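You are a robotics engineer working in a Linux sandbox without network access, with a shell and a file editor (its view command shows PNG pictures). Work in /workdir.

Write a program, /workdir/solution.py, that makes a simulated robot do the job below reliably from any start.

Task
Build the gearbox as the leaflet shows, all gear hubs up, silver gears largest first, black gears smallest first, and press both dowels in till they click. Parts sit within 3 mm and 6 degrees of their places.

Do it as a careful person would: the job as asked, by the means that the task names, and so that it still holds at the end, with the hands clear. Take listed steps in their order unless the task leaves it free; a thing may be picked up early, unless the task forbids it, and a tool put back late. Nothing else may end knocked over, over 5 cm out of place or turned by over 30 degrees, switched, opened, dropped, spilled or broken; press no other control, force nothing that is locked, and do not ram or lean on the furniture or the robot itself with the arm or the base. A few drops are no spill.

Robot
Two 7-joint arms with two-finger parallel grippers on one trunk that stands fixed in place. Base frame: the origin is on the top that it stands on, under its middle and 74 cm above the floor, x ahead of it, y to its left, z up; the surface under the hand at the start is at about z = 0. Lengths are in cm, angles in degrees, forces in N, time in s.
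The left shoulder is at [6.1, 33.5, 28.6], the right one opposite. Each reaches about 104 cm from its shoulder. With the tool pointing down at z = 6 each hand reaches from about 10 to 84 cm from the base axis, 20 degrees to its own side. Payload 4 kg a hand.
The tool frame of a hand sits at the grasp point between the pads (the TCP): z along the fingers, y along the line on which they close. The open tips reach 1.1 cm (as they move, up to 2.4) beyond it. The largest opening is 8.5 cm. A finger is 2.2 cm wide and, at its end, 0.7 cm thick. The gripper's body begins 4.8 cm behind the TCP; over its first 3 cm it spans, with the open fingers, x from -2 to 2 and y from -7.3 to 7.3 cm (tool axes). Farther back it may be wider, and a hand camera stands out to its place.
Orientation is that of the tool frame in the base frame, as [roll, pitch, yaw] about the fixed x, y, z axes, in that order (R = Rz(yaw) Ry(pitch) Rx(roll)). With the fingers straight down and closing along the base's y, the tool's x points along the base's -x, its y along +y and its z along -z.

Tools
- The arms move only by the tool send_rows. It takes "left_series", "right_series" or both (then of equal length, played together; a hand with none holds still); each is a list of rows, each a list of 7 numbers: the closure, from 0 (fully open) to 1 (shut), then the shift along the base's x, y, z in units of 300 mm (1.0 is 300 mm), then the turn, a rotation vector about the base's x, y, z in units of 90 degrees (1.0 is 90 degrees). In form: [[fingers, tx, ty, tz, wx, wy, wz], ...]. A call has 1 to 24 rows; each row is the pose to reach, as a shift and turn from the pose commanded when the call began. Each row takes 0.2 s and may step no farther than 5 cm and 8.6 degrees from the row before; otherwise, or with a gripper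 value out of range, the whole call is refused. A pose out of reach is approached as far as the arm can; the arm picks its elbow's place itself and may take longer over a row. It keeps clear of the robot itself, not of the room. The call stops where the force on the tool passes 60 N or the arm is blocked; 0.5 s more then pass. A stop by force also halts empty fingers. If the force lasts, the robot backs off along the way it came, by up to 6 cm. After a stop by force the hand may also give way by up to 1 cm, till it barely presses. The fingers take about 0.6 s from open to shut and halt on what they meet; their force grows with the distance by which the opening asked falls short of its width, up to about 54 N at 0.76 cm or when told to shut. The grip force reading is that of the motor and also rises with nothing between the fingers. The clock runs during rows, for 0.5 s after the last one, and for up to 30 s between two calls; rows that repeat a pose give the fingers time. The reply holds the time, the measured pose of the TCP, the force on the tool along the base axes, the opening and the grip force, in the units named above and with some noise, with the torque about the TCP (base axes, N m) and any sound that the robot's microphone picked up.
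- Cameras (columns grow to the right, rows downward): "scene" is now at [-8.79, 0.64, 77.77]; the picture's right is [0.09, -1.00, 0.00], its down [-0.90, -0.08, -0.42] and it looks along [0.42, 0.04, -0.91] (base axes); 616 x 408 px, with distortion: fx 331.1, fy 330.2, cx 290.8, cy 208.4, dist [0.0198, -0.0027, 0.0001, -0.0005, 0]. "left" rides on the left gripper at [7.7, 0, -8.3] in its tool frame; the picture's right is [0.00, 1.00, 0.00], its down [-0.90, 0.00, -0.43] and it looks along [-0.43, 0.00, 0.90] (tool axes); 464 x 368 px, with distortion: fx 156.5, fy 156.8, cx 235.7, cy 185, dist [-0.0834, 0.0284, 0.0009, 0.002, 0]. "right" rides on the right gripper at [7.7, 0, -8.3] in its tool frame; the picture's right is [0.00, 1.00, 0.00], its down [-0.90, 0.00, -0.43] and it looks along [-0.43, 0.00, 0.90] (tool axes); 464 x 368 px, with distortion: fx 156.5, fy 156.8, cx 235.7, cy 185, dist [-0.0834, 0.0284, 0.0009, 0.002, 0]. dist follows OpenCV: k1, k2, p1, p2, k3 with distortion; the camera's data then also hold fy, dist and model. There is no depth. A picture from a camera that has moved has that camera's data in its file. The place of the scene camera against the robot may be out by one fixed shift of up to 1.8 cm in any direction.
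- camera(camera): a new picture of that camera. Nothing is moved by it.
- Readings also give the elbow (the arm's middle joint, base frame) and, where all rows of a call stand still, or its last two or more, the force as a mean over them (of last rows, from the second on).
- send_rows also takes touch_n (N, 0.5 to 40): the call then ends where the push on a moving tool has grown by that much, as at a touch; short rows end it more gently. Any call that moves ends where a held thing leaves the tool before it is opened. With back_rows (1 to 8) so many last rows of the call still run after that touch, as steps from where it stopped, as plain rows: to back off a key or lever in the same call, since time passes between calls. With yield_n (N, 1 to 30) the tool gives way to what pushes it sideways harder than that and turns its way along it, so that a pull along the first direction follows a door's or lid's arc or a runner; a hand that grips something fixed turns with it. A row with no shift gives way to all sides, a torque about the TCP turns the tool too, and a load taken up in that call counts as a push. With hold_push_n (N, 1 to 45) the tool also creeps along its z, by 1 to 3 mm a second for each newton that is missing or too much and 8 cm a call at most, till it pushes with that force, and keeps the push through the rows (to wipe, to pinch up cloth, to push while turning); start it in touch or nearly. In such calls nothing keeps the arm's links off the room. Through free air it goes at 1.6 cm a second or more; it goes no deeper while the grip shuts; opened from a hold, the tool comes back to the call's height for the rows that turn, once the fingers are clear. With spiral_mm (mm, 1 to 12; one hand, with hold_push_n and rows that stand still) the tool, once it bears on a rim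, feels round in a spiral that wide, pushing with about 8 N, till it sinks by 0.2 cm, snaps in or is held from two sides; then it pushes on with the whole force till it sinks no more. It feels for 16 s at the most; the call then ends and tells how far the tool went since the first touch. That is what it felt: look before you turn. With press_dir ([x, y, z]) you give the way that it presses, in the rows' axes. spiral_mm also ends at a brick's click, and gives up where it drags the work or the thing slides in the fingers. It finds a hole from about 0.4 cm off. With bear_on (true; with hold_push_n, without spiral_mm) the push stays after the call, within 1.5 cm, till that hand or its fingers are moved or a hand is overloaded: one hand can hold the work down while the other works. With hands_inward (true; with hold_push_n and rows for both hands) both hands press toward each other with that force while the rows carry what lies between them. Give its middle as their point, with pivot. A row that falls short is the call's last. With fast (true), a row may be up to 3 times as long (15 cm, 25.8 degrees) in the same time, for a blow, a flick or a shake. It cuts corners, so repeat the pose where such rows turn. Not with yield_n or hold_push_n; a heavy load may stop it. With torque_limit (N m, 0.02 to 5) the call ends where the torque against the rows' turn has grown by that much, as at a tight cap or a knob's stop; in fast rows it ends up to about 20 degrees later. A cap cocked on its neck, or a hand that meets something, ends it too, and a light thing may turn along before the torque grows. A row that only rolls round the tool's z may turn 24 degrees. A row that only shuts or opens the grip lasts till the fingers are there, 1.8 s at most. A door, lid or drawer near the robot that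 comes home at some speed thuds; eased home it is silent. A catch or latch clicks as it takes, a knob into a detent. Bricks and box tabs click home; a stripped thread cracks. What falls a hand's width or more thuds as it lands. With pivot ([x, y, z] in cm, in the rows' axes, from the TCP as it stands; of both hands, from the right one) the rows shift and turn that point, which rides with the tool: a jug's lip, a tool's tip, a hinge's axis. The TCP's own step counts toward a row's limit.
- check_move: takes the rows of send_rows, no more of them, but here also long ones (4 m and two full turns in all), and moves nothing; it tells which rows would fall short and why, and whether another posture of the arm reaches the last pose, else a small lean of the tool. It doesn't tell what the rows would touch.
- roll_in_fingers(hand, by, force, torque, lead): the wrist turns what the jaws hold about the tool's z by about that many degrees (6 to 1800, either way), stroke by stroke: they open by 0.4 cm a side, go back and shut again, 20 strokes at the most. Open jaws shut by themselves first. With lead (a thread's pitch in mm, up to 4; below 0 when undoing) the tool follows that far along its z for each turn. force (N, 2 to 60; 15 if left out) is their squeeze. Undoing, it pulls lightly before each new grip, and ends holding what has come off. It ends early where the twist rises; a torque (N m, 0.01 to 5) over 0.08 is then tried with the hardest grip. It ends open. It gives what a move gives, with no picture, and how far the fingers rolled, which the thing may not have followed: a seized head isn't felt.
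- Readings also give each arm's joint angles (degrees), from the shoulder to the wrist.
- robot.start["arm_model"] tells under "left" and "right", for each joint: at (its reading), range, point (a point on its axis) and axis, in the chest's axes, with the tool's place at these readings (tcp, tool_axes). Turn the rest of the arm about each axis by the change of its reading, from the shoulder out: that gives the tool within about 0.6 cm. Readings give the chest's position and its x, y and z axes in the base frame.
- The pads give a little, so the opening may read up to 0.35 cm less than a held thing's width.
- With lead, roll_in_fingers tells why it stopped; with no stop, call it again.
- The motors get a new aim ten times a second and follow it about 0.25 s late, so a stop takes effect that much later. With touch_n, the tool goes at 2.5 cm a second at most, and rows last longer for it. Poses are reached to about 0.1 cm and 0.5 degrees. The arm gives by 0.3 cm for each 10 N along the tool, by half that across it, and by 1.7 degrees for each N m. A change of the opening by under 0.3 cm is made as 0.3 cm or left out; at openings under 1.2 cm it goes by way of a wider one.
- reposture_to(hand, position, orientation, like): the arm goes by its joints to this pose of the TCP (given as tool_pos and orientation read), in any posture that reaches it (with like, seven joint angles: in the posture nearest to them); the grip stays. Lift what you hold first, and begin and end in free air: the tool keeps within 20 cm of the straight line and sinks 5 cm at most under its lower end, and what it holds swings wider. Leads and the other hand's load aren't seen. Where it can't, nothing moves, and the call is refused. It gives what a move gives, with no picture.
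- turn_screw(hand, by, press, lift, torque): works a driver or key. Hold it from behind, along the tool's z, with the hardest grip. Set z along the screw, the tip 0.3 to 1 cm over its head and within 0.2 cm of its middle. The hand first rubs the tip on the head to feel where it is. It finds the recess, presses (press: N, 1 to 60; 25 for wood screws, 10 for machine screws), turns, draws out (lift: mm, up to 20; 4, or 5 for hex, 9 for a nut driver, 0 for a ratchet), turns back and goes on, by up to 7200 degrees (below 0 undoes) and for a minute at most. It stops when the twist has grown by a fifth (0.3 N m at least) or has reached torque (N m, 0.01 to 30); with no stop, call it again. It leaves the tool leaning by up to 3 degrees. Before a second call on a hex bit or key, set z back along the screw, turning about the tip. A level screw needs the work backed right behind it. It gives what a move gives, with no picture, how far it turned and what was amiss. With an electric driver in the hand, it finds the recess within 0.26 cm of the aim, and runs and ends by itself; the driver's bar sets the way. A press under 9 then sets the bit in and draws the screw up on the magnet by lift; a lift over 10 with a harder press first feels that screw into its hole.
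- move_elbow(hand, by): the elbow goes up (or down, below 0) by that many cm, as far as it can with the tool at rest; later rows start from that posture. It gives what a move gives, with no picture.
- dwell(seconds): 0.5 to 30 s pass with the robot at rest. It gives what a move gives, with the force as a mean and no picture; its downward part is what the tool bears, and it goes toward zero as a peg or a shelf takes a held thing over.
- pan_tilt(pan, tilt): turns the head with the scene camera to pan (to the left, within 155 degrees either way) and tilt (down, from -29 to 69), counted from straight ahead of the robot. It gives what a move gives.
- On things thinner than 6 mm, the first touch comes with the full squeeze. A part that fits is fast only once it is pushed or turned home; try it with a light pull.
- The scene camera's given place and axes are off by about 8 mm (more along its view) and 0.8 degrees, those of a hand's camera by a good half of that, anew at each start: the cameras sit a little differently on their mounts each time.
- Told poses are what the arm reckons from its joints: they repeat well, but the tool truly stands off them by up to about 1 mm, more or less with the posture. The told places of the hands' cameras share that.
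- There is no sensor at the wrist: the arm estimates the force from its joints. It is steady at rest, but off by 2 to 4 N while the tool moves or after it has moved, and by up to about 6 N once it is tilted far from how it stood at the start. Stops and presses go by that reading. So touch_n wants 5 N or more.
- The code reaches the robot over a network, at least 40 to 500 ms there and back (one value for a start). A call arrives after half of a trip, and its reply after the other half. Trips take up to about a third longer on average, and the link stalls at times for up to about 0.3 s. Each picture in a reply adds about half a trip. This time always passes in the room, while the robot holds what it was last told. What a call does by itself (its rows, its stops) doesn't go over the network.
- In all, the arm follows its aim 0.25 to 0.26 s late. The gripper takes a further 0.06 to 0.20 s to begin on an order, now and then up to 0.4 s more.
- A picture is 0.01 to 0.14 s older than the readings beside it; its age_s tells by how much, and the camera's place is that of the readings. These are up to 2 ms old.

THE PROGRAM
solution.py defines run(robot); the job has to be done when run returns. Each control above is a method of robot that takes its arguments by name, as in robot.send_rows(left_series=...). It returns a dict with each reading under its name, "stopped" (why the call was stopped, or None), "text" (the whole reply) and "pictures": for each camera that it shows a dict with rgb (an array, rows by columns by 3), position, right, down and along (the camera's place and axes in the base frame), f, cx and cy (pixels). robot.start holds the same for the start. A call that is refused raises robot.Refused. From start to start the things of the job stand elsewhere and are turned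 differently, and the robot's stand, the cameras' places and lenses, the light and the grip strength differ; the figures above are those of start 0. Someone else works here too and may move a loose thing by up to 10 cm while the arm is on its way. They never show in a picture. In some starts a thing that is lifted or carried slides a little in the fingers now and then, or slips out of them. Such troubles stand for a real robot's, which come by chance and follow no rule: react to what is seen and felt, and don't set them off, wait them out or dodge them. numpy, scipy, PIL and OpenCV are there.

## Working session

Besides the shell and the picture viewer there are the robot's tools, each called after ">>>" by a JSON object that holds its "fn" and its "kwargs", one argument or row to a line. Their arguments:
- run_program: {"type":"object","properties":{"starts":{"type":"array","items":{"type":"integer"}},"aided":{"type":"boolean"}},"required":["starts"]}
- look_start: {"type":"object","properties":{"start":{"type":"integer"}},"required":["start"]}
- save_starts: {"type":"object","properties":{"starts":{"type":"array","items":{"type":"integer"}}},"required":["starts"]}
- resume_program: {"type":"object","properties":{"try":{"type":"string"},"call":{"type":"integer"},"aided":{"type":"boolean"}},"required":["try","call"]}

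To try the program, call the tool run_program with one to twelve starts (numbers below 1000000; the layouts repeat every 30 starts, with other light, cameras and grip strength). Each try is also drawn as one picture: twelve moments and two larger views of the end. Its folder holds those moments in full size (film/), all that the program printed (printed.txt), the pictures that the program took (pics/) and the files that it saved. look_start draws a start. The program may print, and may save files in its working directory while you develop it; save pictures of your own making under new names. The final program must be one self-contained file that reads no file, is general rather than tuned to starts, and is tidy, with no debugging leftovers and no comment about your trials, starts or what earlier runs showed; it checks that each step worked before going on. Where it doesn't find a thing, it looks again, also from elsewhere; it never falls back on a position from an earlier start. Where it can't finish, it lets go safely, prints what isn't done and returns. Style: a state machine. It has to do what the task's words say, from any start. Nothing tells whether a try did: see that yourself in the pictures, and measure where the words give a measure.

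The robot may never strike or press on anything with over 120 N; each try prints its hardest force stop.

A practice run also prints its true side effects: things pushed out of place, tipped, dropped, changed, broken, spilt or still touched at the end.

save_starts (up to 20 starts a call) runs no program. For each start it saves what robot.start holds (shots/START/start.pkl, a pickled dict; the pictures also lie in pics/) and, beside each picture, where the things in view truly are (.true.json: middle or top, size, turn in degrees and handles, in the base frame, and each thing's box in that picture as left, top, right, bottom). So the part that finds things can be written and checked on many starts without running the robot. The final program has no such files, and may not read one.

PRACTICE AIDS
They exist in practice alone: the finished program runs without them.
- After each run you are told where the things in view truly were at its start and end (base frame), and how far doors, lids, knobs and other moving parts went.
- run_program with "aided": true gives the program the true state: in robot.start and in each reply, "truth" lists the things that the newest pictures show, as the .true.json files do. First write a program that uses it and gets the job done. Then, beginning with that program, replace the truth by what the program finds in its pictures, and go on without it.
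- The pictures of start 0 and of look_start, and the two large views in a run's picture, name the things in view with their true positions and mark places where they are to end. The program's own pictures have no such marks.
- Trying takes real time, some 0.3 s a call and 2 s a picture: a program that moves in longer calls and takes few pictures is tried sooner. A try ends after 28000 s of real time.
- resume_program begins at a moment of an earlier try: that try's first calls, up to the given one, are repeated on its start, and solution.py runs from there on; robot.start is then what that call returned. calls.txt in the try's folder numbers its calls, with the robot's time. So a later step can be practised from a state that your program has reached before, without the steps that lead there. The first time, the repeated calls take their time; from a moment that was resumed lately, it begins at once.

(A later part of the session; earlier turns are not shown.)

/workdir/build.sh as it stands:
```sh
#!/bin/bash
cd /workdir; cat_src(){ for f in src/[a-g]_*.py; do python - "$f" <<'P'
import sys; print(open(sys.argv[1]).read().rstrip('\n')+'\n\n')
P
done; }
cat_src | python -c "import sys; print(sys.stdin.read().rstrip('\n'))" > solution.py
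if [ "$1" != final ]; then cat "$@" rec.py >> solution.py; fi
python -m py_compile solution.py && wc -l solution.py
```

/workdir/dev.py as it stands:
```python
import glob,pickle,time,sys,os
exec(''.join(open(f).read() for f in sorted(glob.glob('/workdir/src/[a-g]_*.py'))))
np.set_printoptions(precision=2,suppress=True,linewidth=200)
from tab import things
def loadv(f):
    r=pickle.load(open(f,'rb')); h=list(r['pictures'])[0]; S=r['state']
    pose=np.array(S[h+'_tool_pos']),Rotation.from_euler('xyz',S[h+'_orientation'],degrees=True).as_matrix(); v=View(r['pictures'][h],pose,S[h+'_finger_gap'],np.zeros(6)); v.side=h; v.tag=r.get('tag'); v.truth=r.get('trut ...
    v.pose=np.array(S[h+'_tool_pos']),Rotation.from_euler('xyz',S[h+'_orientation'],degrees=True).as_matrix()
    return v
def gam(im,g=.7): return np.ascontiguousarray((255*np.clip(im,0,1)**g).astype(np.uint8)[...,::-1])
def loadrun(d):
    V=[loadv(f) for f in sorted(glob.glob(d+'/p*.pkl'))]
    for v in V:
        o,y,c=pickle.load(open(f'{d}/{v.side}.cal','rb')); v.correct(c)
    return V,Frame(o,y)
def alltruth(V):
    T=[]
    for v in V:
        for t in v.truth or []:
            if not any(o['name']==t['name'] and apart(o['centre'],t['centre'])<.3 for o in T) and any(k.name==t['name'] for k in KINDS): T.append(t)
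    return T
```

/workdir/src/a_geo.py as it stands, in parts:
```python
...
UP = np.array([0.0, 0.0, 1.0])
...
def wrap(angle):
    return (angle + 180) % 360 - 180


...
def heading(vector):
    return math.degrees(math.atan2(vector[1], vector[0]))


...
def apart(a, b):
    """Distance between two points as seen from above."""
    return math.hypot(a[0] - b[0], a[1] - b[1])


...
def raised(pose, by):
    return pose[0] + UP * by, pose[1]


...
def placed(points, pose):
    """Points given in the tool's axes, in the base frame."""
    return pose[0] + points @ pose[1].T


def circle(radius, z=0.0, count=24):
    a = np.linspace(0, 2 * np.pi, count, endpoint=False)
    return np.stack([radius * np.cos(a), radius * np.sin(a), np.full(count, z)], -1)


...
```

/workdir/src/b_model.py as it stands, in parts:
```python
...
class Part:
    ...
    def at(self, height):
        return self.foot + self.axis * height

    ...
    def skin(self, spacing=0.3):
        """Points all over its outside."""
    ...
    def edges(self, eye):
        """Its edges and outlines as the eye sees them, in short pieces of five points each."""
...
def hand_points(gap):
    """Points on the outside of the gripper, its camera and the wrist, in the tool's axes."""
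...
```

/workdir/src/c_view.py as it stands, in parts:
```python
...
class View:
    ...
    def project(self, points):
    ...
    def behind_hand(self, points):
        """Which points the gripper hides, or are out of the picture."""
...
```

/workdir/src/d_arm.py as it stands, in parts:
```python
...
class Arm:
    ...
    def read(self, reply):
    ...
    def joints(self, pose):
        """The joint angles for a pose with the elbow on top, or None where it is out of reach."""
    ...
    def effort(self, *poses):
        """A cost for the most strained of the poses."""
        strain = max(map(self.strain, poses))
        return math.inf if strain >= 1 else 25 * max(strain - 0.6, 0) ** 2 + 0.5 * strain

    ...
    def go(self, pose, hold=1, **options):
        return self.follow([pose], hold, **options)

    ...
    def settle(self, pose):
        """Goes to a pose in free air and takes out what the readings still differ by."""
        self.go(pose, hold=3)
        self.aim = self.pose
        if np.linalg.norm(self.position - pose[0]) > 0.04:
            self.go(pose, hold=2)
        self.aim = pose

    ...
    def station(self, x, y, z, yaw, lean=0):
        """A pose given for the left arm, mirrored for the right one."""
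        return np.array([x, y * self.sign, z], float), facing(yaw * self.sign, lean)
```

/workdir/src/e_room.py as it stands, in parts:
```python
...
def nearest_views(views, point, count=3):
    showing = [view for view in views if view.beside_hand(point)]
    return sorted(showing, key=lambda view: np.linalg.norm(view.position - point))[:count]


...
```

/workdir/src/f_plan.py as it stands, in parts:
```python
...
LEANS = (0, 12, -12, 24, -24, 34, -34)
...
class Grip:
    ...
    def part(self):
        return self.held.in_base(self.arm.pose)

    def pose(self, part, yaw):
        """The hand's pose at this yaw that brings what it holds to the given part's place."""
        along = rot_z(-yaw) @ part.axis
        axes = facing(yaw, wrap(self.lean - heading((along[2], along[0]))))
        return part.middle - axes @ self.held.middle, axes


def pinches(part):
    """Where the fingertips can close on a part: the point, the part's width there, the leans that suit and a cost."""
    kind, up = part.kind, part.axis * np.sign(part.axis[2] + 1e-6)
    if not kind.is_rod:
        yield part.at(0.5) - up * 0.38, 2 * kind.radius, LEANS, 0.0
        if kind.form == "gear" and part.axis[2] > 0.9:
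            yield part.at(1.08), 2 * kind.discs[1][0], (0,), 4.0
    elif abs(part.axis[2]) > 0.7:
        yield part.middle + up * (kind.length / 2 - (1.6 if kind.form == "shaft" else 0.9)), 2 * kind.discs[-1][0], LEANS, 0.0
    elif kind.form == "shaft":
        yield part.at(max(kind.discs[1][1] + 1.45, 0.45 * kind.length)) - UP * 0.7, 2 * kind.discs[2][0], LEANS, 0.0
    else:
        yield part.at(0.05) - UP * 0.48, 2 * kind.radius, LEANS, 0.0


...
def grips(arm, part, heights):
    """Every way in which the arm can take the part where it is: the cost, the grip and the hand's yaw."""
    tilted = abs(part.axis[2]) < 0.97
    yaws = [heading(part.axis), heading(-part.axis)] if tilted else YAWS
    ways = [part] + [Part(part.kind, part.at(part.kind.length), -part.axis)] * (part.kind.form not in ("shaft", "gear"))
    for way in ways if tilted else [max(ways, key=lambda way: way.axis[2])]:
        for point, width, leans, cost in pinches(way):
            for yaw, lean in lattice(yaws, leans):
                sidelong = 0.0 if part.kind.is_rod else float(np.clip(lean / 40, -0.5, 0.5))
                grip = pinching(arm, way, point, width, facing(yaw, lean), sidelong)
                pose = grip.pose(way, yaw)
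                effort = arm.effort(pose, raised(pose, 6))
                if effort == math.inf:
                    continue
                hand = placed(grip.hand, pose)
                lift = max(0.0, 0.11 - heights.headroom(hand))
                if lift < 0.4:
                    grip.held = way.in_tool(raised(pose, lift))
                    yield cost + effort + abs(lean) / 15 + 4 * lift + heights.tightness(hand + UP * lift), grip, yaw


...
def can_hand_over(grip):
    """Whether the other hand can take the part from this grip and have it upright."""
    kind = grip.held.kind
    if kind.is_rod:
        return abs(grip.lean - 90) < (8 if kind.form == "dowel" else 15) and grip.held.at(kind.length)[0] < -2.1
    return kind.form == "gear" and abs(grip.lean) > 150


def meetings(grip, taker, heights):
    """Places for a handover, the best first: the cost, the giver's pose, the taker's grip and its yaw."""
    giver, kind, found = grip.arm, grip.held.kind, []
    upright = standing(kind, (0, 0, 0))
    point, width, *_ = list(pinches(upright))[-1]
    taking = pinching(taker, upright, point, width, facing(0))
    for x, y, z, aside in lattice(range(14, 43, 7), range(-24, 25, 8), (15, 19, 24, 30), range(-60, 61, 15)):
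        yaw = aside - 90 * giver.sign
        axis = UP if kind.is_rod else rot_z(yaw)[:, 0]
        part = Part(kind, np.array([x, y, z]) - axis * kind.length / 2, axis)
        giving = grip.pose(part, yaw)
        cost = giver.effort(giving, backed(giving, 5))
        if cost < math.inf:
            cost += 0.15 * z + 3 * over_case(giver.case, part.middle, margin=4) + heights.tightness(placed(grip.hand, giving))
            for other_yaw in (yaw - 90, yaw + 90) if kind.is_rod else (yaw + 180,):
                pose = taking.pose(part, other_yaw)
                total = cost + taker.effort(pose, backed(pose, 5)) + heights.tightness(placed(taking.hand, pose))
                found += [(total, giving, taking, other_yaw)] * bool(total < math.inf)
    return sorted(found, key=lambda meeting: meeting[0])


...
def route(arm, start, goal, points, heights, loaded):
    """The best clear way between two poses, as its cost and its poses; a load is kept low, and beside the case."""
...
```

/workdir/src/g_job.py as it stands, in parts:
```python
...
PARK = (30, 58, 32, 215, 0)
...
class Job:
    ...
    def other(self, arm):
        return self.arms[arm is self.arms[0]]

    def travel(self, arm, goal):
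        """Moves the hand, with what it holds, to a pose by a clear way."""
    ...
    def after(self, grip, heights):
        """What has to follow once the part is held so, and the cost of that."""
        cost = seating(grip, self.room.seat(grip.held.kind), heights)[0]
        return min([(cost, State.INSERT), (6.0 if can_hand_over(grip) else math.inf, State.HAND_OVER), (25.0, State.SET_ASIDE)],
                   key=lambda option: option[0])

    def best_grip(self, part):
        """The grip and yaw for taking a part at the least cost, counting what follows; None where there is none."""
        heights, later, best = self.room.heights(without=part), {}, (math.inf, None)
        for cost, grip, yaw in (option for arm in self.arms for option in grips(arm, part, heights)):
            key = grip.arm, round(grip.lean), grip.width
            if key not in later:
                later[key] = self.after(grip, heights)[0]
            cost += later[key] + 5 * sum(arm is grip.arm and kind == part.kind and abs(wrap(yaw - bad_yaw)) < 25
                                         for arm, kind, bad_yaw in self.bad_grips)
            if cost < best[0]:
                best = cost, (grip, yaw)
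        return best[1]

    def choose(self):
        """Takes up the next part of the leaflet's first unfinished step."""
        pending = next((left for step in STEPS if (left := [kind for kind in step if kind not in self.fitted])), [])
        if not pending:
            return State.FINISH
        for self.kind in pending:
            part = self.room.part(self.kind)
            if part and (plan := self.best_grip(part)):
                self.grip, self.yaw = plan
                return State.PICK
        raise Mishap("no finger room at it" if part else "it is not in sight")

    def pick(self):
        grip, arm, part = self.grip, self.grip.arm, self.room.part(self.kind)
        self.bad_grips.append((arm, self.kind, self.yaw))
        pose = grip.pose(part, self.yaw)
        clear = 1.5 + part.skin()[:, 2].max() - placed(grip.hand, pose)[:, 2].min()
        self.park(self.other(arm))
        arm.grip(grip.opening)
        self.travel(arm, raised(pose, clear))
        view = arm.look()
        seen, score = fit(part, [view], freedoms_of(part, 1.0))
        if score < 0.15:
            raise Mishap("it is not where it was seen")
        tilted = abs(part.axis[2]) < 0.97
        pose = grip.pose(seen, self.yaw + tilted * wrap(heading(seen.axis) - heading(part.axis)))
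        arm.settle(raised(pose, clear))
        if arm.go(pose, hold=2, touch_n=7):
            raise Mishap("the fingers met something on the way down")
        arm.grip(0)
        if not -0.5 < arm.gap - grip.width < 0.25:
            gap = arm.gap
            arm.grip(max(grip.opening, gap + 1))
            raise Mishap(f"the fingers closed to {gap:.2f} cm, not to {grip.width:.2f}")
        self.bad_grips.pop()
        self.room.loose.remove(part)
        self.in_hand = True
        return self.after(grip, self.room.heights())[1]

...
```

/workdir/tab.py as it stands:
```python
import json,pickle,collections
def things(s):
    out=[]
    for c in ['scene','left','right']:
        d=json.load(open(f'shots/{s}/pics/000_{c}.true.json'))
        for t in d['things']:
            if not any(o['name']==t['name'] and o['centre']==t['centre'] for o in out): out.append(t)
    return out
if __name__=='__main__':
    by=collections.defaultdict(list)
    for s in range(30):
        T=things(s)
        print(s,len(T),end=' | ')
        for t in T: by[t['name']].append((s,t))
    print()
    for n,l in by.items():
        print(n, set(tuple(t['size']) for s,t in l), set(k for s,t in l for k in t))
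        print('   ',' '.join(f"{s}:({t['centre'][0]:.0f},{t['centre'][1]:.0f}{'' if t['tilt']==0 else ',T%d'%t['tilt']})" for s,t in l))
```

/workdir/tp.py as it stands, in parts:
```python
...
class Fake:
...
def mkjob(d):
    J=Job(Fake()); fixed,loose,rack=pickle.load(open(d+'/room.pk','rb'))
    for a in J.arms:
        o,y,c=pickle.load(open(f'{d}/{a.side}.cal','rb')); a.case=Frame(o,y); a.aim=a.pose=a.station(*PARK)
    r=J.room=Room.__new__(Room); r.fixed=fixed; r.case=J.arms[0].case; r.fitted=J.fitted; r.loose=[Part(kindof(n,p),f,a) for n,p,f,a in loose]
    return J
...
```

```bash
cd /workdir && python - <<'E'
p='src/d_arm.py'; s=open(p).read()
s=s.replace("25 * max(strain - 0.6, 0) ** 2 + 0.5 * strain","45 * max(strain - 0.78, 0) ** 2 + 0.5 * strain")
open(p,'w').write(s)
p='src/f_plan.py'; s=open(p).read()
s=s.replace('''        yield part.at(0.05) - UP * 0.48, 2 * kind.radius, LEANS, 0.0
''','''        yield part.at(0.05) - UP * 0.48, 2 * kind.radius, (0,), 0.0
        yield part.middle - UP * 0.48, 2 * kind.radius, LEANS, 0.0
''')
s=s.replace("sidelong = 0.0 if part.kind.is_rod else","sidelong = 0.0 if part.kind.is_rod and not tilted else")
s=s.replace("effort = arm.effort(pose, raised(pose, 6))","effort = arm.effort(pose, raised(pose, 6)) + 0.05 * max(-arm.sign * point[1], 0)")
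open(p,'w').write(s)
p='src/g_job.py'; s=open(p).read()
a=s.index("    def best_grip("); b=s.index("    def choose(")
s=s[:a]+'''    def best_grip(self, part):
        """The grip and yaw for taking a part at the least cost, counting what follows; None where there is none."""
        heights, later, options = self.room.heights(without=part), {}, []
        for cost, grip, yaw in (option for arm in self.arms for option in grips(arm, part, heights)):
            key = grip.arm, round(grip.lean), grip.width, can_hand_over(grip)
            if key not in later:
                later[key] = self.after(grip, heights)[0]
            failures = sum(arm is grip.arm and kind == part.kind and abs(wrap(yaw - bad_yaw)) < 25
                           for arm, kind, bad_yaw in self.bad_grips)
            options.append((cost + later[key] + 5 * failures, grip, yaw))
        heights = self.room.heights()
        for _, grip, yaw in sorted(options, key=lambda option: option[0]):
            if route(grip.arm, grip.arm.station(*PARK), grip.hover(part, yaw), hand_points(grip.opening), heights, False)[1]:
                return grip, yaw

'''+s[b:]
s=s.replace('''        pose = grip.pose(part, self.yaw)
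        clear = 1.5 + part.skin()[:, 2].max() - placed(grip.hand, pose)[:, 2].min()
''','').replace("self.travel(arm, raised(pose, clear))","self.travel(arm, grip.hover(part, self.yaw))")
s=s.replace('''        pose = grip.pose(seen, self.yaw + tilted * wrap(heading(seen.axis) - heading(part.axis)))
        arm.settle(raised(pose, clear))
        if arm.go(pose, hold=2, touch_n=7):''','''        yaw = self.yaw + tilted * wrap(heading(seen.axis) - heading(part.axis))
        arm.settle(grip.hover(seen, yaw))
        if arm.go(grip.pose(seen, yaw), hold=2, touch_n=7):''')
open(p,'w').write(s)
p='src/f_plan.py'; s=open(p).read()
s=s.replace('''        return part.middle - axes @ self.held.middle, axes
''','''        return part.middle - axes @ self.held.middle, axes

    def hover(self, part, yaw):
        """The pose from which the hand comes down on the part."""
        pose = self.pose(part, yaw)
        return raised(pose, 1.5 + part.skin()[:, 2].max() - placed(self.hand, pose)[:, 2].min())
''')
open(p,'w').write(s)
E
python t.py runs/021_start6[0-9] >/dev/null; python tp.py runs/021_start6[0-59]; ./build.sh
```

```text
60 6s shki:l15>75 sila:r105>180 blma:r120>240 kipi:r165L34>135s0.6 lasi:l165L12>120s1.6 kira:r90>270 smbl:r195>270s0.9 lasi:l120>90 mebl:r195>270 mesi:l180L12>90 labl:l210L12>105 smsi:l120>90 sebe:l0>105 sebe:l180>105 hodo:r-150>H0[22,-9,14]135/2.8>135 hodo:l-29>H0[22,26,14]-120/2.8>135
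61 6s shki:r150>195 sila:r135>165 blma:r165>240 kipi:l60>105s1.5 lasi:l285>90s1.5 kira:l195L12>75 smbl:r330>270s0.9 lasi:r210>270 mebl:l165>90 mesi:r165>270 labl:r195>285 smsi:r195>270 sebe:r225L12>270 sebe:r195L12>270 hodo:l63>H0[35,18,14]-90/2.8>315 hodo:l79>H0[35,18,14]-90/2.8>135
62 5s shki:l210L12>45 sila:r165>195 blma:r75>240 kipi:r135>105s1.5 lasi:l165L12>120s1.6 kira:l90L12>30 smbl:l30>90s0.9 lasi:r150>270 mebl:l60>90 mesi:r195>270 labl:l195L12>105 smsi:r195>270 sebe:r120L34>285 sebe:l45>90 hodo:r174L-180>ASIDE hodo:l119>ASIDE
63 5s shki:r150L24>210 sila:r180>150 blma:r165>240 kipi:l120>105s1.5 lasi:l90L12>120s1.6 kira:l180L12>120 smbl:r120>270s0.9 lasi:l180L12>90 mebl:l180L12>105 mesi:l45>90 labl:l45>75 smsi:l60>90 sebe:r150>240 sebe:r210L12>270 hodo:l-16>H3[22,26,14]-120/2.8>315 hodo:r79>H0[42,-10,14]90/2.8>135
64 5s shki:r135>105 sila:r180>165 blma:r105>240 kipi:l60>105s1.5 lasi:r210>270s1.5 kira:r120>255 smbl:r0>270s0.9 lasi:r210>270 mebl:l0>90 mesi:l30>90 labl:l150>75 smsi:l135>90 sebe:r240L12>255 sebe:r240L12>255 hodo:r171L-146>ASIDE hodo:NOGRIP
65 5s shki:r195L12>225 sila:r150>180 blma:r165>240 kipi:l105L12>120s0.5 lasi:l180L12>120s1.7 kira:r210>240 smbl:l225L34>225 lasi:l75>90 mebl:r180>270 mesi:l180>90 labl:l120>90 smsi:l180L12>90 sebe:l0>135 sebe:r195L12>270 hodo:l-26>H0[22,26,14]-120/2.8>315 hodo:r-178L-168>ASIDE
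69 5s shki:r150>150 sila:r105>195 blma:r120>240 kipi:l15>105s1.5 lasi:l180L12>120s1.6 kira:r135>210 smbl:l180L12>60s1.7 lasi:l195L12>90 mebl:l30>90 mesi:r300L-12>285 labl:l135>90 smsi:l180L12>90 sebe:l30>90 sebe:r165L12>270 hodo:l16>H0[22,26,14]-120/2.8>315 hodo:l138L-180>ASIDE
1434 solution.py
```

```bash
cd /workdir && python - <<'E'
p='src/f_plan.py'; s=open(p).read()
s=s.replace('''        return abs(grip.lean - 90) < (8 if kind.form == "dowel" else 15) and grip.held.at(kind.length)[0] < -2.1''',
'''        return abs(abs(grip.lean) - 90) < (8 if kind.form == "dowel" else 15) and grip.held.at(kind.length) @ grip.held.axis > 2.1''')
s=s.replace("grip.held.at(kind.length) @ grip.held.axis > 2.1","abs(grip.held.at(kind.length)[0]) > 2.1")
s=s.replace("        yaw = aside - 90 * giver.sign\n","        yaw = aside - 90 * giver.sign + 180 * (-120 < grip.lean < 0)\n")
open(p,'w').write(s)
E
python - <<'E'
import os; os.chdir('/workdir')
exec(open('tp.py').read().split("if __name__")[0])
print([j['range'] for j in Fake.start['arm_model']['left']['joints']] if 'joints' in Fake.start['arm_model']['left'] else Fake.start['arm_model']['left'].keys())
J=mkjob('runs/021_start64'); J.room.loose=[p for p in J.room.loose if p.kind.form=='dowel']
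for p in J.room.loose:
    H=J.room.heights(without=p); print(p.middle,heading(p.axis))
    for a in J.arms: print([(round(c,1),round(g.lean),round(y)) for c,g,y in grips(a,p,H)])
J=mkjob('runs/021_start62'); J.room.loose=[p for p in J.room.loose if p.kind.form=='dowel']; p=J.room.loose[0]; H=J.room.heights(without=p)
print(p.middle,heading(p.axis))
for a in J.arms:
    G=list(grips(a,p,H)); print([(round(c,1),round(g.lean),round(y)) for c,g,y in G])
    for c,g,y in G:
        if can_hand_over(g) and g.lean<0:
            M=meetings(g,J.other(a),H); print(len(M),[(round(m[0],1),m[1][0].round(),a.joints(m[1]).round()) for m in M[:3]]); break
E
```

```text
dict_keys(['at', 'range', 'point', 'axis', 'slides', 'tcp', 'tool_axes'])
[ 21.03 -33.91   0.6 ] -9.117942983673696
[(np.float64(2.1), -90, 171), (np.float64(3.2), 90, -9), (np.float64(2.2), -90, 171), (np.float64(4.1), -102, 171), (np.float64(2.5), -90, -9), (np.float64(2.5), 90, 171), (np.float64(3.2), -90, -9), (np.float64(2.2), 90, 171), (np.float64(4.1), 78, 171)]
[(np.float64(4.3), -66, 171), (np.float64(4.0), -56, 171), (np.float64(4.3), 114, 171), (np.float64(4.0), 124, 171)]
[ 44.92 -32.9    0.6 ] -110.3887387698683
[]
[]
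[ 42.11 -51.84   0.6 ] -5.536247202102417
[]
[(np.float64(1.4), -90, 174), (np.float64(1.1), -90, 174), (np.float64(1.1), 90, 174)]
32 [(np.float64(5.7), array([36., 23., 29.]), array([ 33.,  63.,   0.,  65., -83.,  99., 128.])), (np.float64(5.8), array([23., 23., 23.]), array([ 43.,  66.,   0.,  72., -78., 101., 139.])), (np.float64(5.8), array([23., 23., 23.]), array([ 43.,  66.,   0.,  72., -78., 101., 139.]))]
```

```bash
cd /workdir && cat >> dev.py <<'E'
def crop(v,parts,c=None,size=56,z=3,draw=True):
    u=v.project(parts[0].middle if c is None else c); im=cv2.resize(cv2.getRectSubPix(gam(v.colour),(size,size),tuple(map(float,u))),None,fx=z,fy=z,interpolation=cv2.INTER_CUBIC)
    for p,col in zip(parts,((0,0,255),(255,255,0),(0,255,255))):
        if not draw: break
        e=p.edges(v.position); e=e[~v.behind_hand(e).any(1)]
        for q in ((v.project(e[:,::2])-u+(size-1)/2+.5)*z-.5).reshape(-1,2): cv2.circle(im,tuple(np.round(q).astype(int).tolist()),1,col,-1)
    return im
def sheet(ims,n,f='v/a.png'):
    ims=list(ims)+[ims[0]*0]*(-len(ims)%n); cv2.imwrite(f,np.vstack([np.hstack(ims[i:i+n]) for i in range(0,len(ims),n)]))
E
cat > t4.py <<'E'
exec(open('tp.py').read().split("if __name__")[0])
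ims=[]
for s in (60,61,62,64,68,70):
    d=f'runs/021_start{s}'; V,case=loadrun(d); J=mkjob(d); T=alltruth(V)
    for p in J.room.loose:
        if p.kind.form=='dowel':
            t=min(T,key=lambda t:apart(t['centre'],p.middle)); print(s,p.middle-t['centre'],round(heading(p.axis)%180),t['yaw']%180,t['tilt'])
            ims+=[crop(v,[p],size=36,z=4) for v in nearest_views(V,p.middle,4)]
sheet(ims,8)
E
python t4.py
```

```text
60 [ 0.01 -0.    0.  ] 30 124.0 90
60 [0.03 0.02 0.  ] 151 56.0 90
61 [-0.01 -0.18  0.  ] 63 148.0 90
61 [-0.05 -0.    0.  ] 79 149.0 90
62 [-0.09 -0.04  0.  ] 174 86.0 90
62 [ 0.18 -0.01  0.  ] 119 19.0 90
64 [-0.17  0.39  0.  ] 171 11.0 90
64 [0.02 0.1  0.  ] 70 168.0 90
68 [-0.1 -0.   0. ] 27 118.0 90
68 [-0.25 -0.12  0.  ] 46 137.0 90
70 [ 0.16 -0.18  0.  ] 27 121.0 90
70 [-0.22  0.02  0.  ] 146 55.0 90
```

View /workdir/v/a.png

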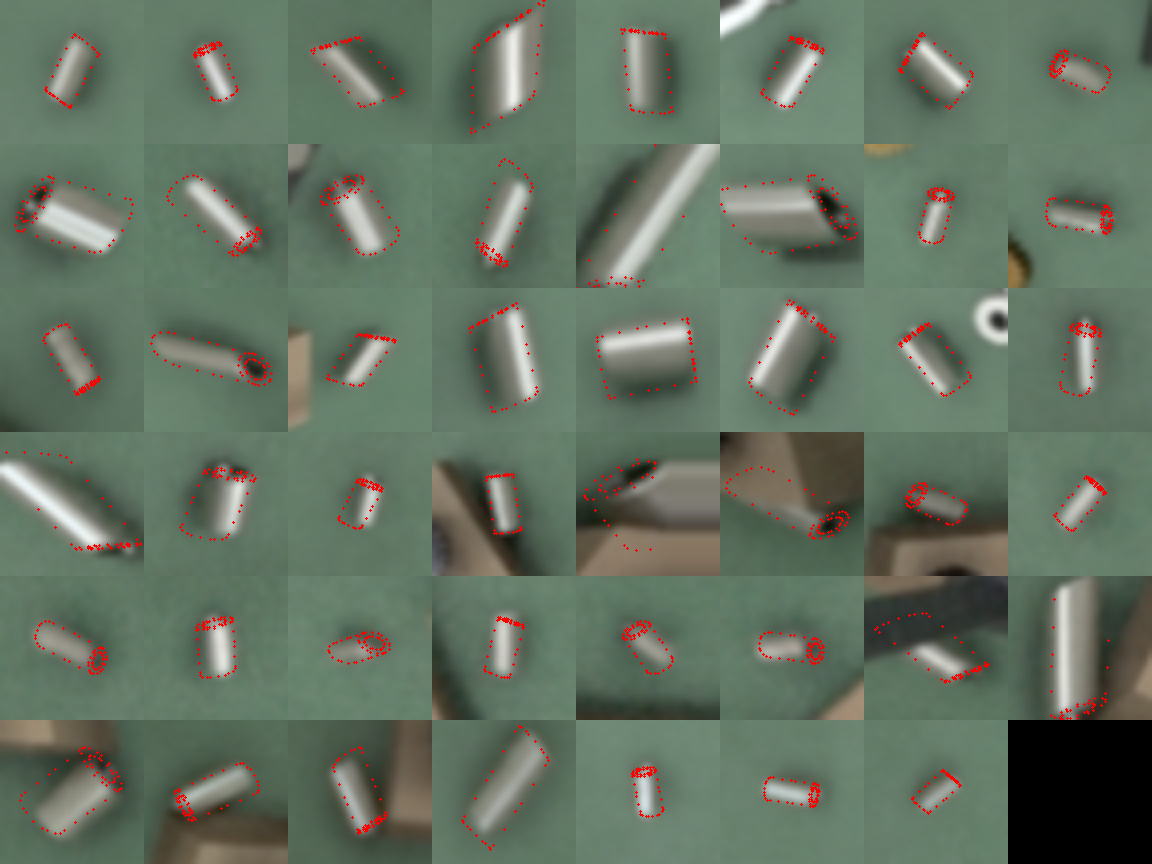

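```bash
cd /workdir && ./build.sh
```

```text
1434 solution.py
```

>>> {"fn": "run_program", "kwargs": {
  "starts": [60,61],
  "aided": true
}}

```text
start 60: the program ran to its end; ended at 939 s after 389 calls; force stops 0; side effects: none; picture: runs/022_start60/film.png
truly, at the start (base frame, cm): black mainshaft middle [39.5, -19.3, 6.7], turned -108.0 degrees; silver layshaft middle [37.9, -24.0, 6.0], turned -108.0 degrees; short kick spindle middle [26.5, -29.1, 3.8], turned 76.0 degrees; largest silver gear middle [32.8, 23.9, 0.8], turned 77.0 degrees; large silver gear middle [45.9, 39.0, 0.8], turned 89.0 degrees; medium silver gear middle [28.7, 32.0, 0.8], turned 136.0 degrees; small silver gear middle [42.2, 47.6, 0.8], turned 39.0 degrees; small black gear middle [18.0, 4.7, 0.8], turned -166.0 degrees; medium black gear middle [7.5, 15.9, 0.8], turned 87.0 degrees; large black gear middle [28.6, 44.3, 0.8], turned 79.0 degrees; kick pinion middle [14.5, -35.1, 0.8], turned -96.0 degrees; kick ratchet middle [51.8, -39.9, 0.5], turned -113.0 degrees; sealed bearing middle [22.3, -1.9, 0.5], turned -7.0 degrees; sealed bearing middle [42.7, 2.6, 0.5], turned -165.0 degrees; hollow dowel middle [23.5, -12.8, 0.6], turned 56.0 degrees; hollow dowel middle [48.4, -25.2, 0.6], turned 124.0 degrees
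truly, at the end (base frame, cm): black mainshaft middle [33.5, 1.4, 8.3], turned 42.0 degrees; silver layshaft middle [26.8, 55.4, 0.9], turned 153.0 degrees; short kick spindle middle [31.9, -7.3, 6.1], turned 125.0 degrees; largest silver gear middle [33.5, -3.3, 5.0], turned -5.0 degrees; large silver gear middle [45.9, 39.0, 0.8], turned 89.0 degrees; medium silver gear middle [28.7, 32.0, 0.8], turned 136.0 degrees; small silver gear middle [42.2, 47.6, 0.8], turned 39.0 degrees; small black gear middle [18.0, 4.7, 0.8], turned -166.0 degrees; medium black gear middle [7.5, 15.9, 0.8], turned 87.0 degrees; large black gear middle [28.6, 44.3, 0.8], turned 79.0 degrees; kick pinion middle [30.5, 0.5, 3.9], turned 167.0 degrees; kick ratchet middle [51.8, -39.9, 0.5], turned -113.0 degrees; sealed bearing middle [21.6, -3.4, 0.5], turned 35.0 degrees; sealed bearing middle [42.7, 2.6, 0.5], turned -165.0 degrees; hollow dowel middle [23.5, -12.8, 0.6], turned 56.0 degrees; hollow dowel middle [48.4, -25.2, 0.6], turned 124.0 degrees
INSERT largest silver gear: it slipped out of the fingers
PRESS largest silver gear: it is not in its place
CHOOSE largest silver gear: it is not in sight
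CHOOSE largest silver gear: it is not in sight
CHOOSE largest silver gear: it is not in sight
CHOOSE largest silver gear: it is not in sight
CHOOSE largest silver gear: it is not in sight
Not fitted: largest silver gear (lay), kick ratchet (kick), small black gear (main), large silver gear (lay), medium black gear (main), medium silver gear (lay), large black gear (main), small silver gear (lay), sealed bearing (main), sealed bearing (lay), hollow dowel (near boss), hollow dowel (far boss)
time 939.1 calls 389 pics 122 cpu 83

start 61: the program ran to its end; ended at 707 s after 354 calls; force stops 0; side effects: none; picture: runs/022_start61/film.png
truly, at the start (base frame, cm): black mainshaft middle [47.5, -27.8, 6.7], turned -94.0 degrees; silver layshaft middle [47.1, -32.8, 6.0], turned -94.0 degrees; short kick spindle middle [40.4, -41.0, 3.8], turned 75.0 degrees; largest silver gear middle [56.5, 28.1, 0.8], turned 45.0 degrees; large silver gear middle [39.3, 20.8, 0.8], turned 45.0 degrees; medium silver gear middle [26.1, 30.7, 0.8], turned -176.0 degrees; small silver gear middle [28.3, 17.9, 0.8], turned -25.0 degrees; small black gear middle [48.2, 2.6, 0.8], turned 160.0 degrees; medium black gear middle [48.6, 34.2, 0.8], turned 86.0 degrees; large black gear middle [18.7, 18.7, 0.8], turned 154.0 degrees; kick pinion middle [15.9, -10.0, 0.8], turned 20.0 degrees; kick ratchet middle [16.4, -33.0, 0.5], turned 111.0 degrees; sealed bearing middle [20.4, -2.4, 0.5], turned 101.0 degrees; sealed bearing middle [33.0, -24.1, 0.5], turned -113.0 degrees; hollow dowel middle [18.1, -16.0, 0.6], turned -31.0 degrees; hollow dowel middle [38.4, -20.5, 0.6], turned 148.0 degrees
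truly, at the end (base frame, cm): black mainshaft middle [36.2, -1.5, 5.3], turned -53.0 degrees; silver layshaft middle [35.9, -8.2, 5.5], turned -152.0 degrees; short kick spindle middle [31.9, -12.3, 6.1], turned -134.0 degrees; largest silver gear middle [56.5, 28.1, 0.8], turned 45.0 degrees; large silver gear middle [39.3, 20.8, 0.8], turned 45.0 degrees; medium silver gear middle [26.1, 30.7, 0.8], turned -176.0 degrees; small silver gear middle [28.3, 17.9, 0.8], turned -25.0 degrees; small black gear middle [48.2, 2.6, 0.8], turned 160.0 degrees; medium black gear middle [48.6, 34.2, 0.8], turned 86.0 degrees; large black gear middle [18.7, 18.7, 0.8], turned 154.0 degrees; kick pinion middle [15.9, -10.0, 0.8], turned 20.0 degrees; kick ratchet middle [16.4, -33.0, 0.5], turned 111.0 degrees; sealed bearing middle [20.4, -2.4, 0.5], turned 101.0 degrees; sealed bearing middle [33.0, -24.1, 0.5], turned -113.0 degrees; hollow dowel middle [18.1, -16.0, 0.6], turned -31.0 degrees; hollow dowel middle [38.4, -20.5, 0.6], turned 148.0 degrees
PRESS silver layshaft: it is not in its place
CHOOSE silver layshaft: it is not in sight
CHOOSE silver layshaft: it is not in sight
CHOOSE silver layshaft: it is not in sight
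CHOOSE silver layshaft: it is not in sight
CHOOSE silver layshaft: it is not in sight
CHOOSE silver layshaft: it is not in sight
Not fitted: silver layshaft (lay), kick pinion (kick), largest silver gear (lay), kick ratchet (kick), small black gear (main), large silver gear (lay), medium black gear (main), medium silver gear (lay), large black gear (main), small silver gear (lay), sealed bearing (main), sealed bearing (lay), hollow dowel (near boss), hollow dowel (far boss)
time 706.7 calls 354 pics 118 cpu 97
```

```bash
cd /workdir; cat > mv.sh <<'E'
#!/bin/bash
# mv.sh dir from to
awk -v a=$2 -v b=$3 '$1>=a && $1<=b' $1/moves.txt | sed -E "s/ send//; s/\[[a-z]+ [a-z ]+\]//; s/ j \[[^]]*\]//; s/'touch_n': /t/; s/, /,/g; s/  +/ /g" | cut -c1-${4:-210}
E
chmod +x mv.sh; ./mv.sh runs/022_start61 67 128
```

```text
67 141.6 pick r [30.04,-57.92,32.01] [-180,0,-35] F [0.5,-1.5,-0.3] gap 2.6 
68 145.4 pick.travel r [40.37,-41.03,11.47] [-180,0,-15] F [-0.7,0.8,0.3] gap 2.6 
69 PIC 27 pick
70 147.0 pick r [40.37,-41.04,11.47] [-180,0,-15] F [-0.7,0.8,0.4] gap 2.6 
71 149.2 pick r {t7} [40.37,-41.06,8.37] [-180,0,-15] F [-0.6,-1.1,0.6] gap 2.6 
72 150.8 pick r [40.36,-41.06,8.37] [-180,0,-15] F [-0.7,-1.2,0.7] gap 1.2 
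73 155.3 insert.approach.travel r [44.88,-12.35,16.04] [-180,0,0] F [0.6,-1.1,-0.4] gap 1.2 foot 7.67 
74 PIC 28 insert.approach.check_hold
75 161.0 insert.travel r [31.7,-12.25,13.6] [180,-2,135] F [-0.1,-1.8,-0.2] gap 1.2 foot 4.99 
76 161.9 insert.travel r [31.73,-12.25,13.63] [180,-2,135] F [0.0,-1.9,-0.2] gap 1.2 foot 5.02 
77 163.3 insert r [31.72,-12.25,13.62] [180,-2,135] F [-0.1,-1.8,-0.2] gap 1.2 foot 5.01 
78 164.5 insert r [31.72,-12.36,13.57] [-180,-2,135] F [0.1,-1.6,-0.8] gap 1.2 foot 4.96 
79 165.9 insert r {t8} [31.72,-12.38,12.56] [-180,-1,135] F [0.3,-0.5,1.0] gap 1.2 foot 3.95 ["stopped in row 1 (right hand): the force on the tool changed by as much as was asked; the commanded pose now lies o
80 167.1 insert r {t18} [31.75,-12.33,12.54] [-180,-1,135] F [0.3,-1.1,-0.3] gap 1.2 foot 3.93 ["stopped in row 1 (right hand): the force on the tool changed by as much as was asked; the commanded pose now lies
81 168.1 insert r [31.7,-12.35,13.62] [-180,-1,135] F [0.5,-1.1,-0.8] gap 1.2 foot 5.01 
82 170.9 insert.approach.travel r [21.83,-12.37,15.24] [-180,-1,135] F [0.0,-1.8,0.4] gap 1.2 foot 6.63 
83 PIC 29 insert.approach.check_hold
84 174.1 insert.travel r [32.03,-12.66,13.08] [-180,-2,135] F [-0.3,-0.7,0.1] gap 1.2 foot 5.01 
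85 175.5 insert r [32.03,-12.66,13.07] [-180,-2,135] F [-0.3,-0.7,0.1] gap 1.2 foot 5.00 
86 177.2 insert r {t8} [32.03,-12.57,11.3] [180,-2,135] F [0.6,2.1,-1.4] gap 1.2 foot 3.23 ["stopped in row 1 (right hand): the force on the tool changed by as much as was asked; the commanded pose now lies on 
87 178.6 insert r {t18} [32.06,-12.46,10.62] [180,-2,135] F [-1.0,2.5,9.6] gap 1.2 foot 2.55 
88 180.4 insert r [32.05,-12.46,10.62] [180,-2,135] F [0.6,-1.8,-1.0] gap 2.55 foot 2.55 
89 181.4 insert r [32.02,-12.69,14.61] [-180,-3,135] F [0.2,-1.2,0.7] gap 2.55 
90 182.4 press r [32.02,-12.69,14.73] [-180,-3,135] F [-0.4,-1.4,0.7] gap 2.55 
91 183.9 press r [32.0,-12.68,14.83] [-180,-3,135] F [-0.8,-1.3,1.0] gap 0.0 
92 185.3 press r [31.69,-12.48,14.79] [-180,0,135] F [0.9,-0.6,0.2] gap 0.0 
93 186.4 press r [31.77,-12.3,14.79] [-180,0,135] F [0.0,-0.4,0.2] gap 0.0 
94 188.6 press r {t8} [31.77,-12.3,12.2] [-180,0,135] F [0.4,-1.1,1.3] gap 0.0 ["stopped in row 3 (right hand): the force on the tool changed by as much as was asked; the commanded pose now lies on the row's li
95 189.5 press r [31.74,-12.36,14.81] [-180,0,135] F [0.8,-2.0,-0.3] gap 0.0 
96 191.3 pick r [31.75,-12.35,14.83] [-180,0,135] F [0.9,-2.0,-0.3] gap 2.6 
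97 196.7 pick.travel r [47.03,-32.87,15.2] [-180,0,0] F [1.7,-0.4,-0.4] gap 2.6 
98 197.5 pick.travel r [47.03,-32.87,15.21] [-180,0,0] F [1.7,-0.4,-0.4] gap 2.6 
99 PIC 30 pick
100 199.0 pick r [47.03,-32.87,15.2] [-180,0,0] F [1.6,-0.5,-0.4] gap 2.6 
101 200.2 pick r [46.99,-32.84,15.21] [-180,0,0] F [1.0,-0.6,-0.4] gap 2.6 
102 202.4 pick r {t7} [46.92,-32.84,12.04] [-180,0,0] F [-0.8,-1.6,0.5] gap 2.6 
103 204.0 pick r [46.93,-32.84,12.05] [-180,0,0] F [-0.8,-1.6,0.7] gap 1.2 
104 208.5 insert.approach.travel r [44.83,-7.91,18.02] [180,0,-30] F [0.1,-1.0,-1.3] gap 1.2 foot 6.65 
105 PIC 31 insert.approach.check_hold
106 214.2 insert.travel r [33.57,-8.65,17.31] [180,-6,105] F [0.5,-1.5,-1.5] gap 1.2 foot 4.97 
107 215.1 insert.travel r [33.58,-8.66,17.33] [180,-6,105] F [0.4,-1.5,-1.5] gap 1.2 foot 4.99 
108 216.5 insert r [33.58,-8.66,17.33] [180,-6,105] F [0.4,-1.5,-1.4] gap 1.2 foot 4.99 
109 218.2 insert r {t8} [33.57,-8.64,15.46] [180,-6,105] F [-0.9,-1.1,2.1] gap 1.2 foot 3.12 ["stopped in row 1 (right hand): the force on the tool changed by as much as was asked; the commanded pose now lies o
110 219.5 insert r {t18} [33.67,-8.59,15.44] [-180,-6,105] F [-1.3,-1.8,2.1] gap 1.2 foot 3.10 ["stopped in row 2 (right hand): the force on the tool changed by as much as was asked; the commanded pose now lies
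111 220.8 insert r [33.67,-8.59,15.43] [-180,-6,105] F [-1.0,-1.6,2.0] gap 2.55 foot 3.09 
112 221.8 insert r [33.64,-8.63,18.95] [-180,-6,105] F [0.3,-1.1,-0.4] gap 2.55 
113 222.8 press r [33.64,-8.62,18.92] [-180,-6,105] F [0.3,-1.1,-0.5] gap 2.55 
114 224.3 press r [33.64,-8.62,18.92] [-180,-6,105] F [0.2,-1.2,-0.6] gap 0.0 
115 225.7 press r [33.38,-7.94,17.81] [180,0,105] F [0.8,-1.0,0.0] gap 0.0 
116 226.9 press r [33.4,-7.82,17.83] [-180,0,105] F [0.9,-1.1,0.0] gap 0.0 
117 229.0 press r {t8} [33.33,-7.82,14.86] [-180,0,105] F [0.1,-0.1,0.6] gap 0.0 
118 230.2 survey.tour r [33.34,-7.83,21.98] [-180,0,105] F [0.5,-0.8,0.3] gap 0.0 
119 231.4 survey.tour r [33.36,-7.86,21.94] [-180,0,105] F [0.5,-0.9,0.3] gap 0.0 
120 234.3 survey.tour.look_from r [11.01,-7.96,22.01] [-180,20,80] F [-0.1,-0.7,0.6] gap 0.0 
121 PIC 32 survey.tour.look_from
122 238.0 survey.tour.look_from r [25.99,-2.0,22.05] [-180,0,0] F [0.0,0.3,-0.2] gap 0.0 
123 PIC 33 survey.tour.look_from
124 240.9 survey.tour.look_from r [44.02,-11.94,22.06] [-180,0,0] F [0.4,-0.1,0.6] gap 0.0 
125 PIC 34 survey.tour.look_from
126 244.2 survey.tour.look_from r [47.97,-39.97,22.06] [-180,0,65] F [-0.2,-1.4,0.1] gap 0.0 
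127 PIC 35 survey.tour.look_from
128 247.8 survey.tour.look_from r [22.0,-32.94,22.06] [180,25,0] F [1.3,-1.2,-0.6] gap 0.0 
```

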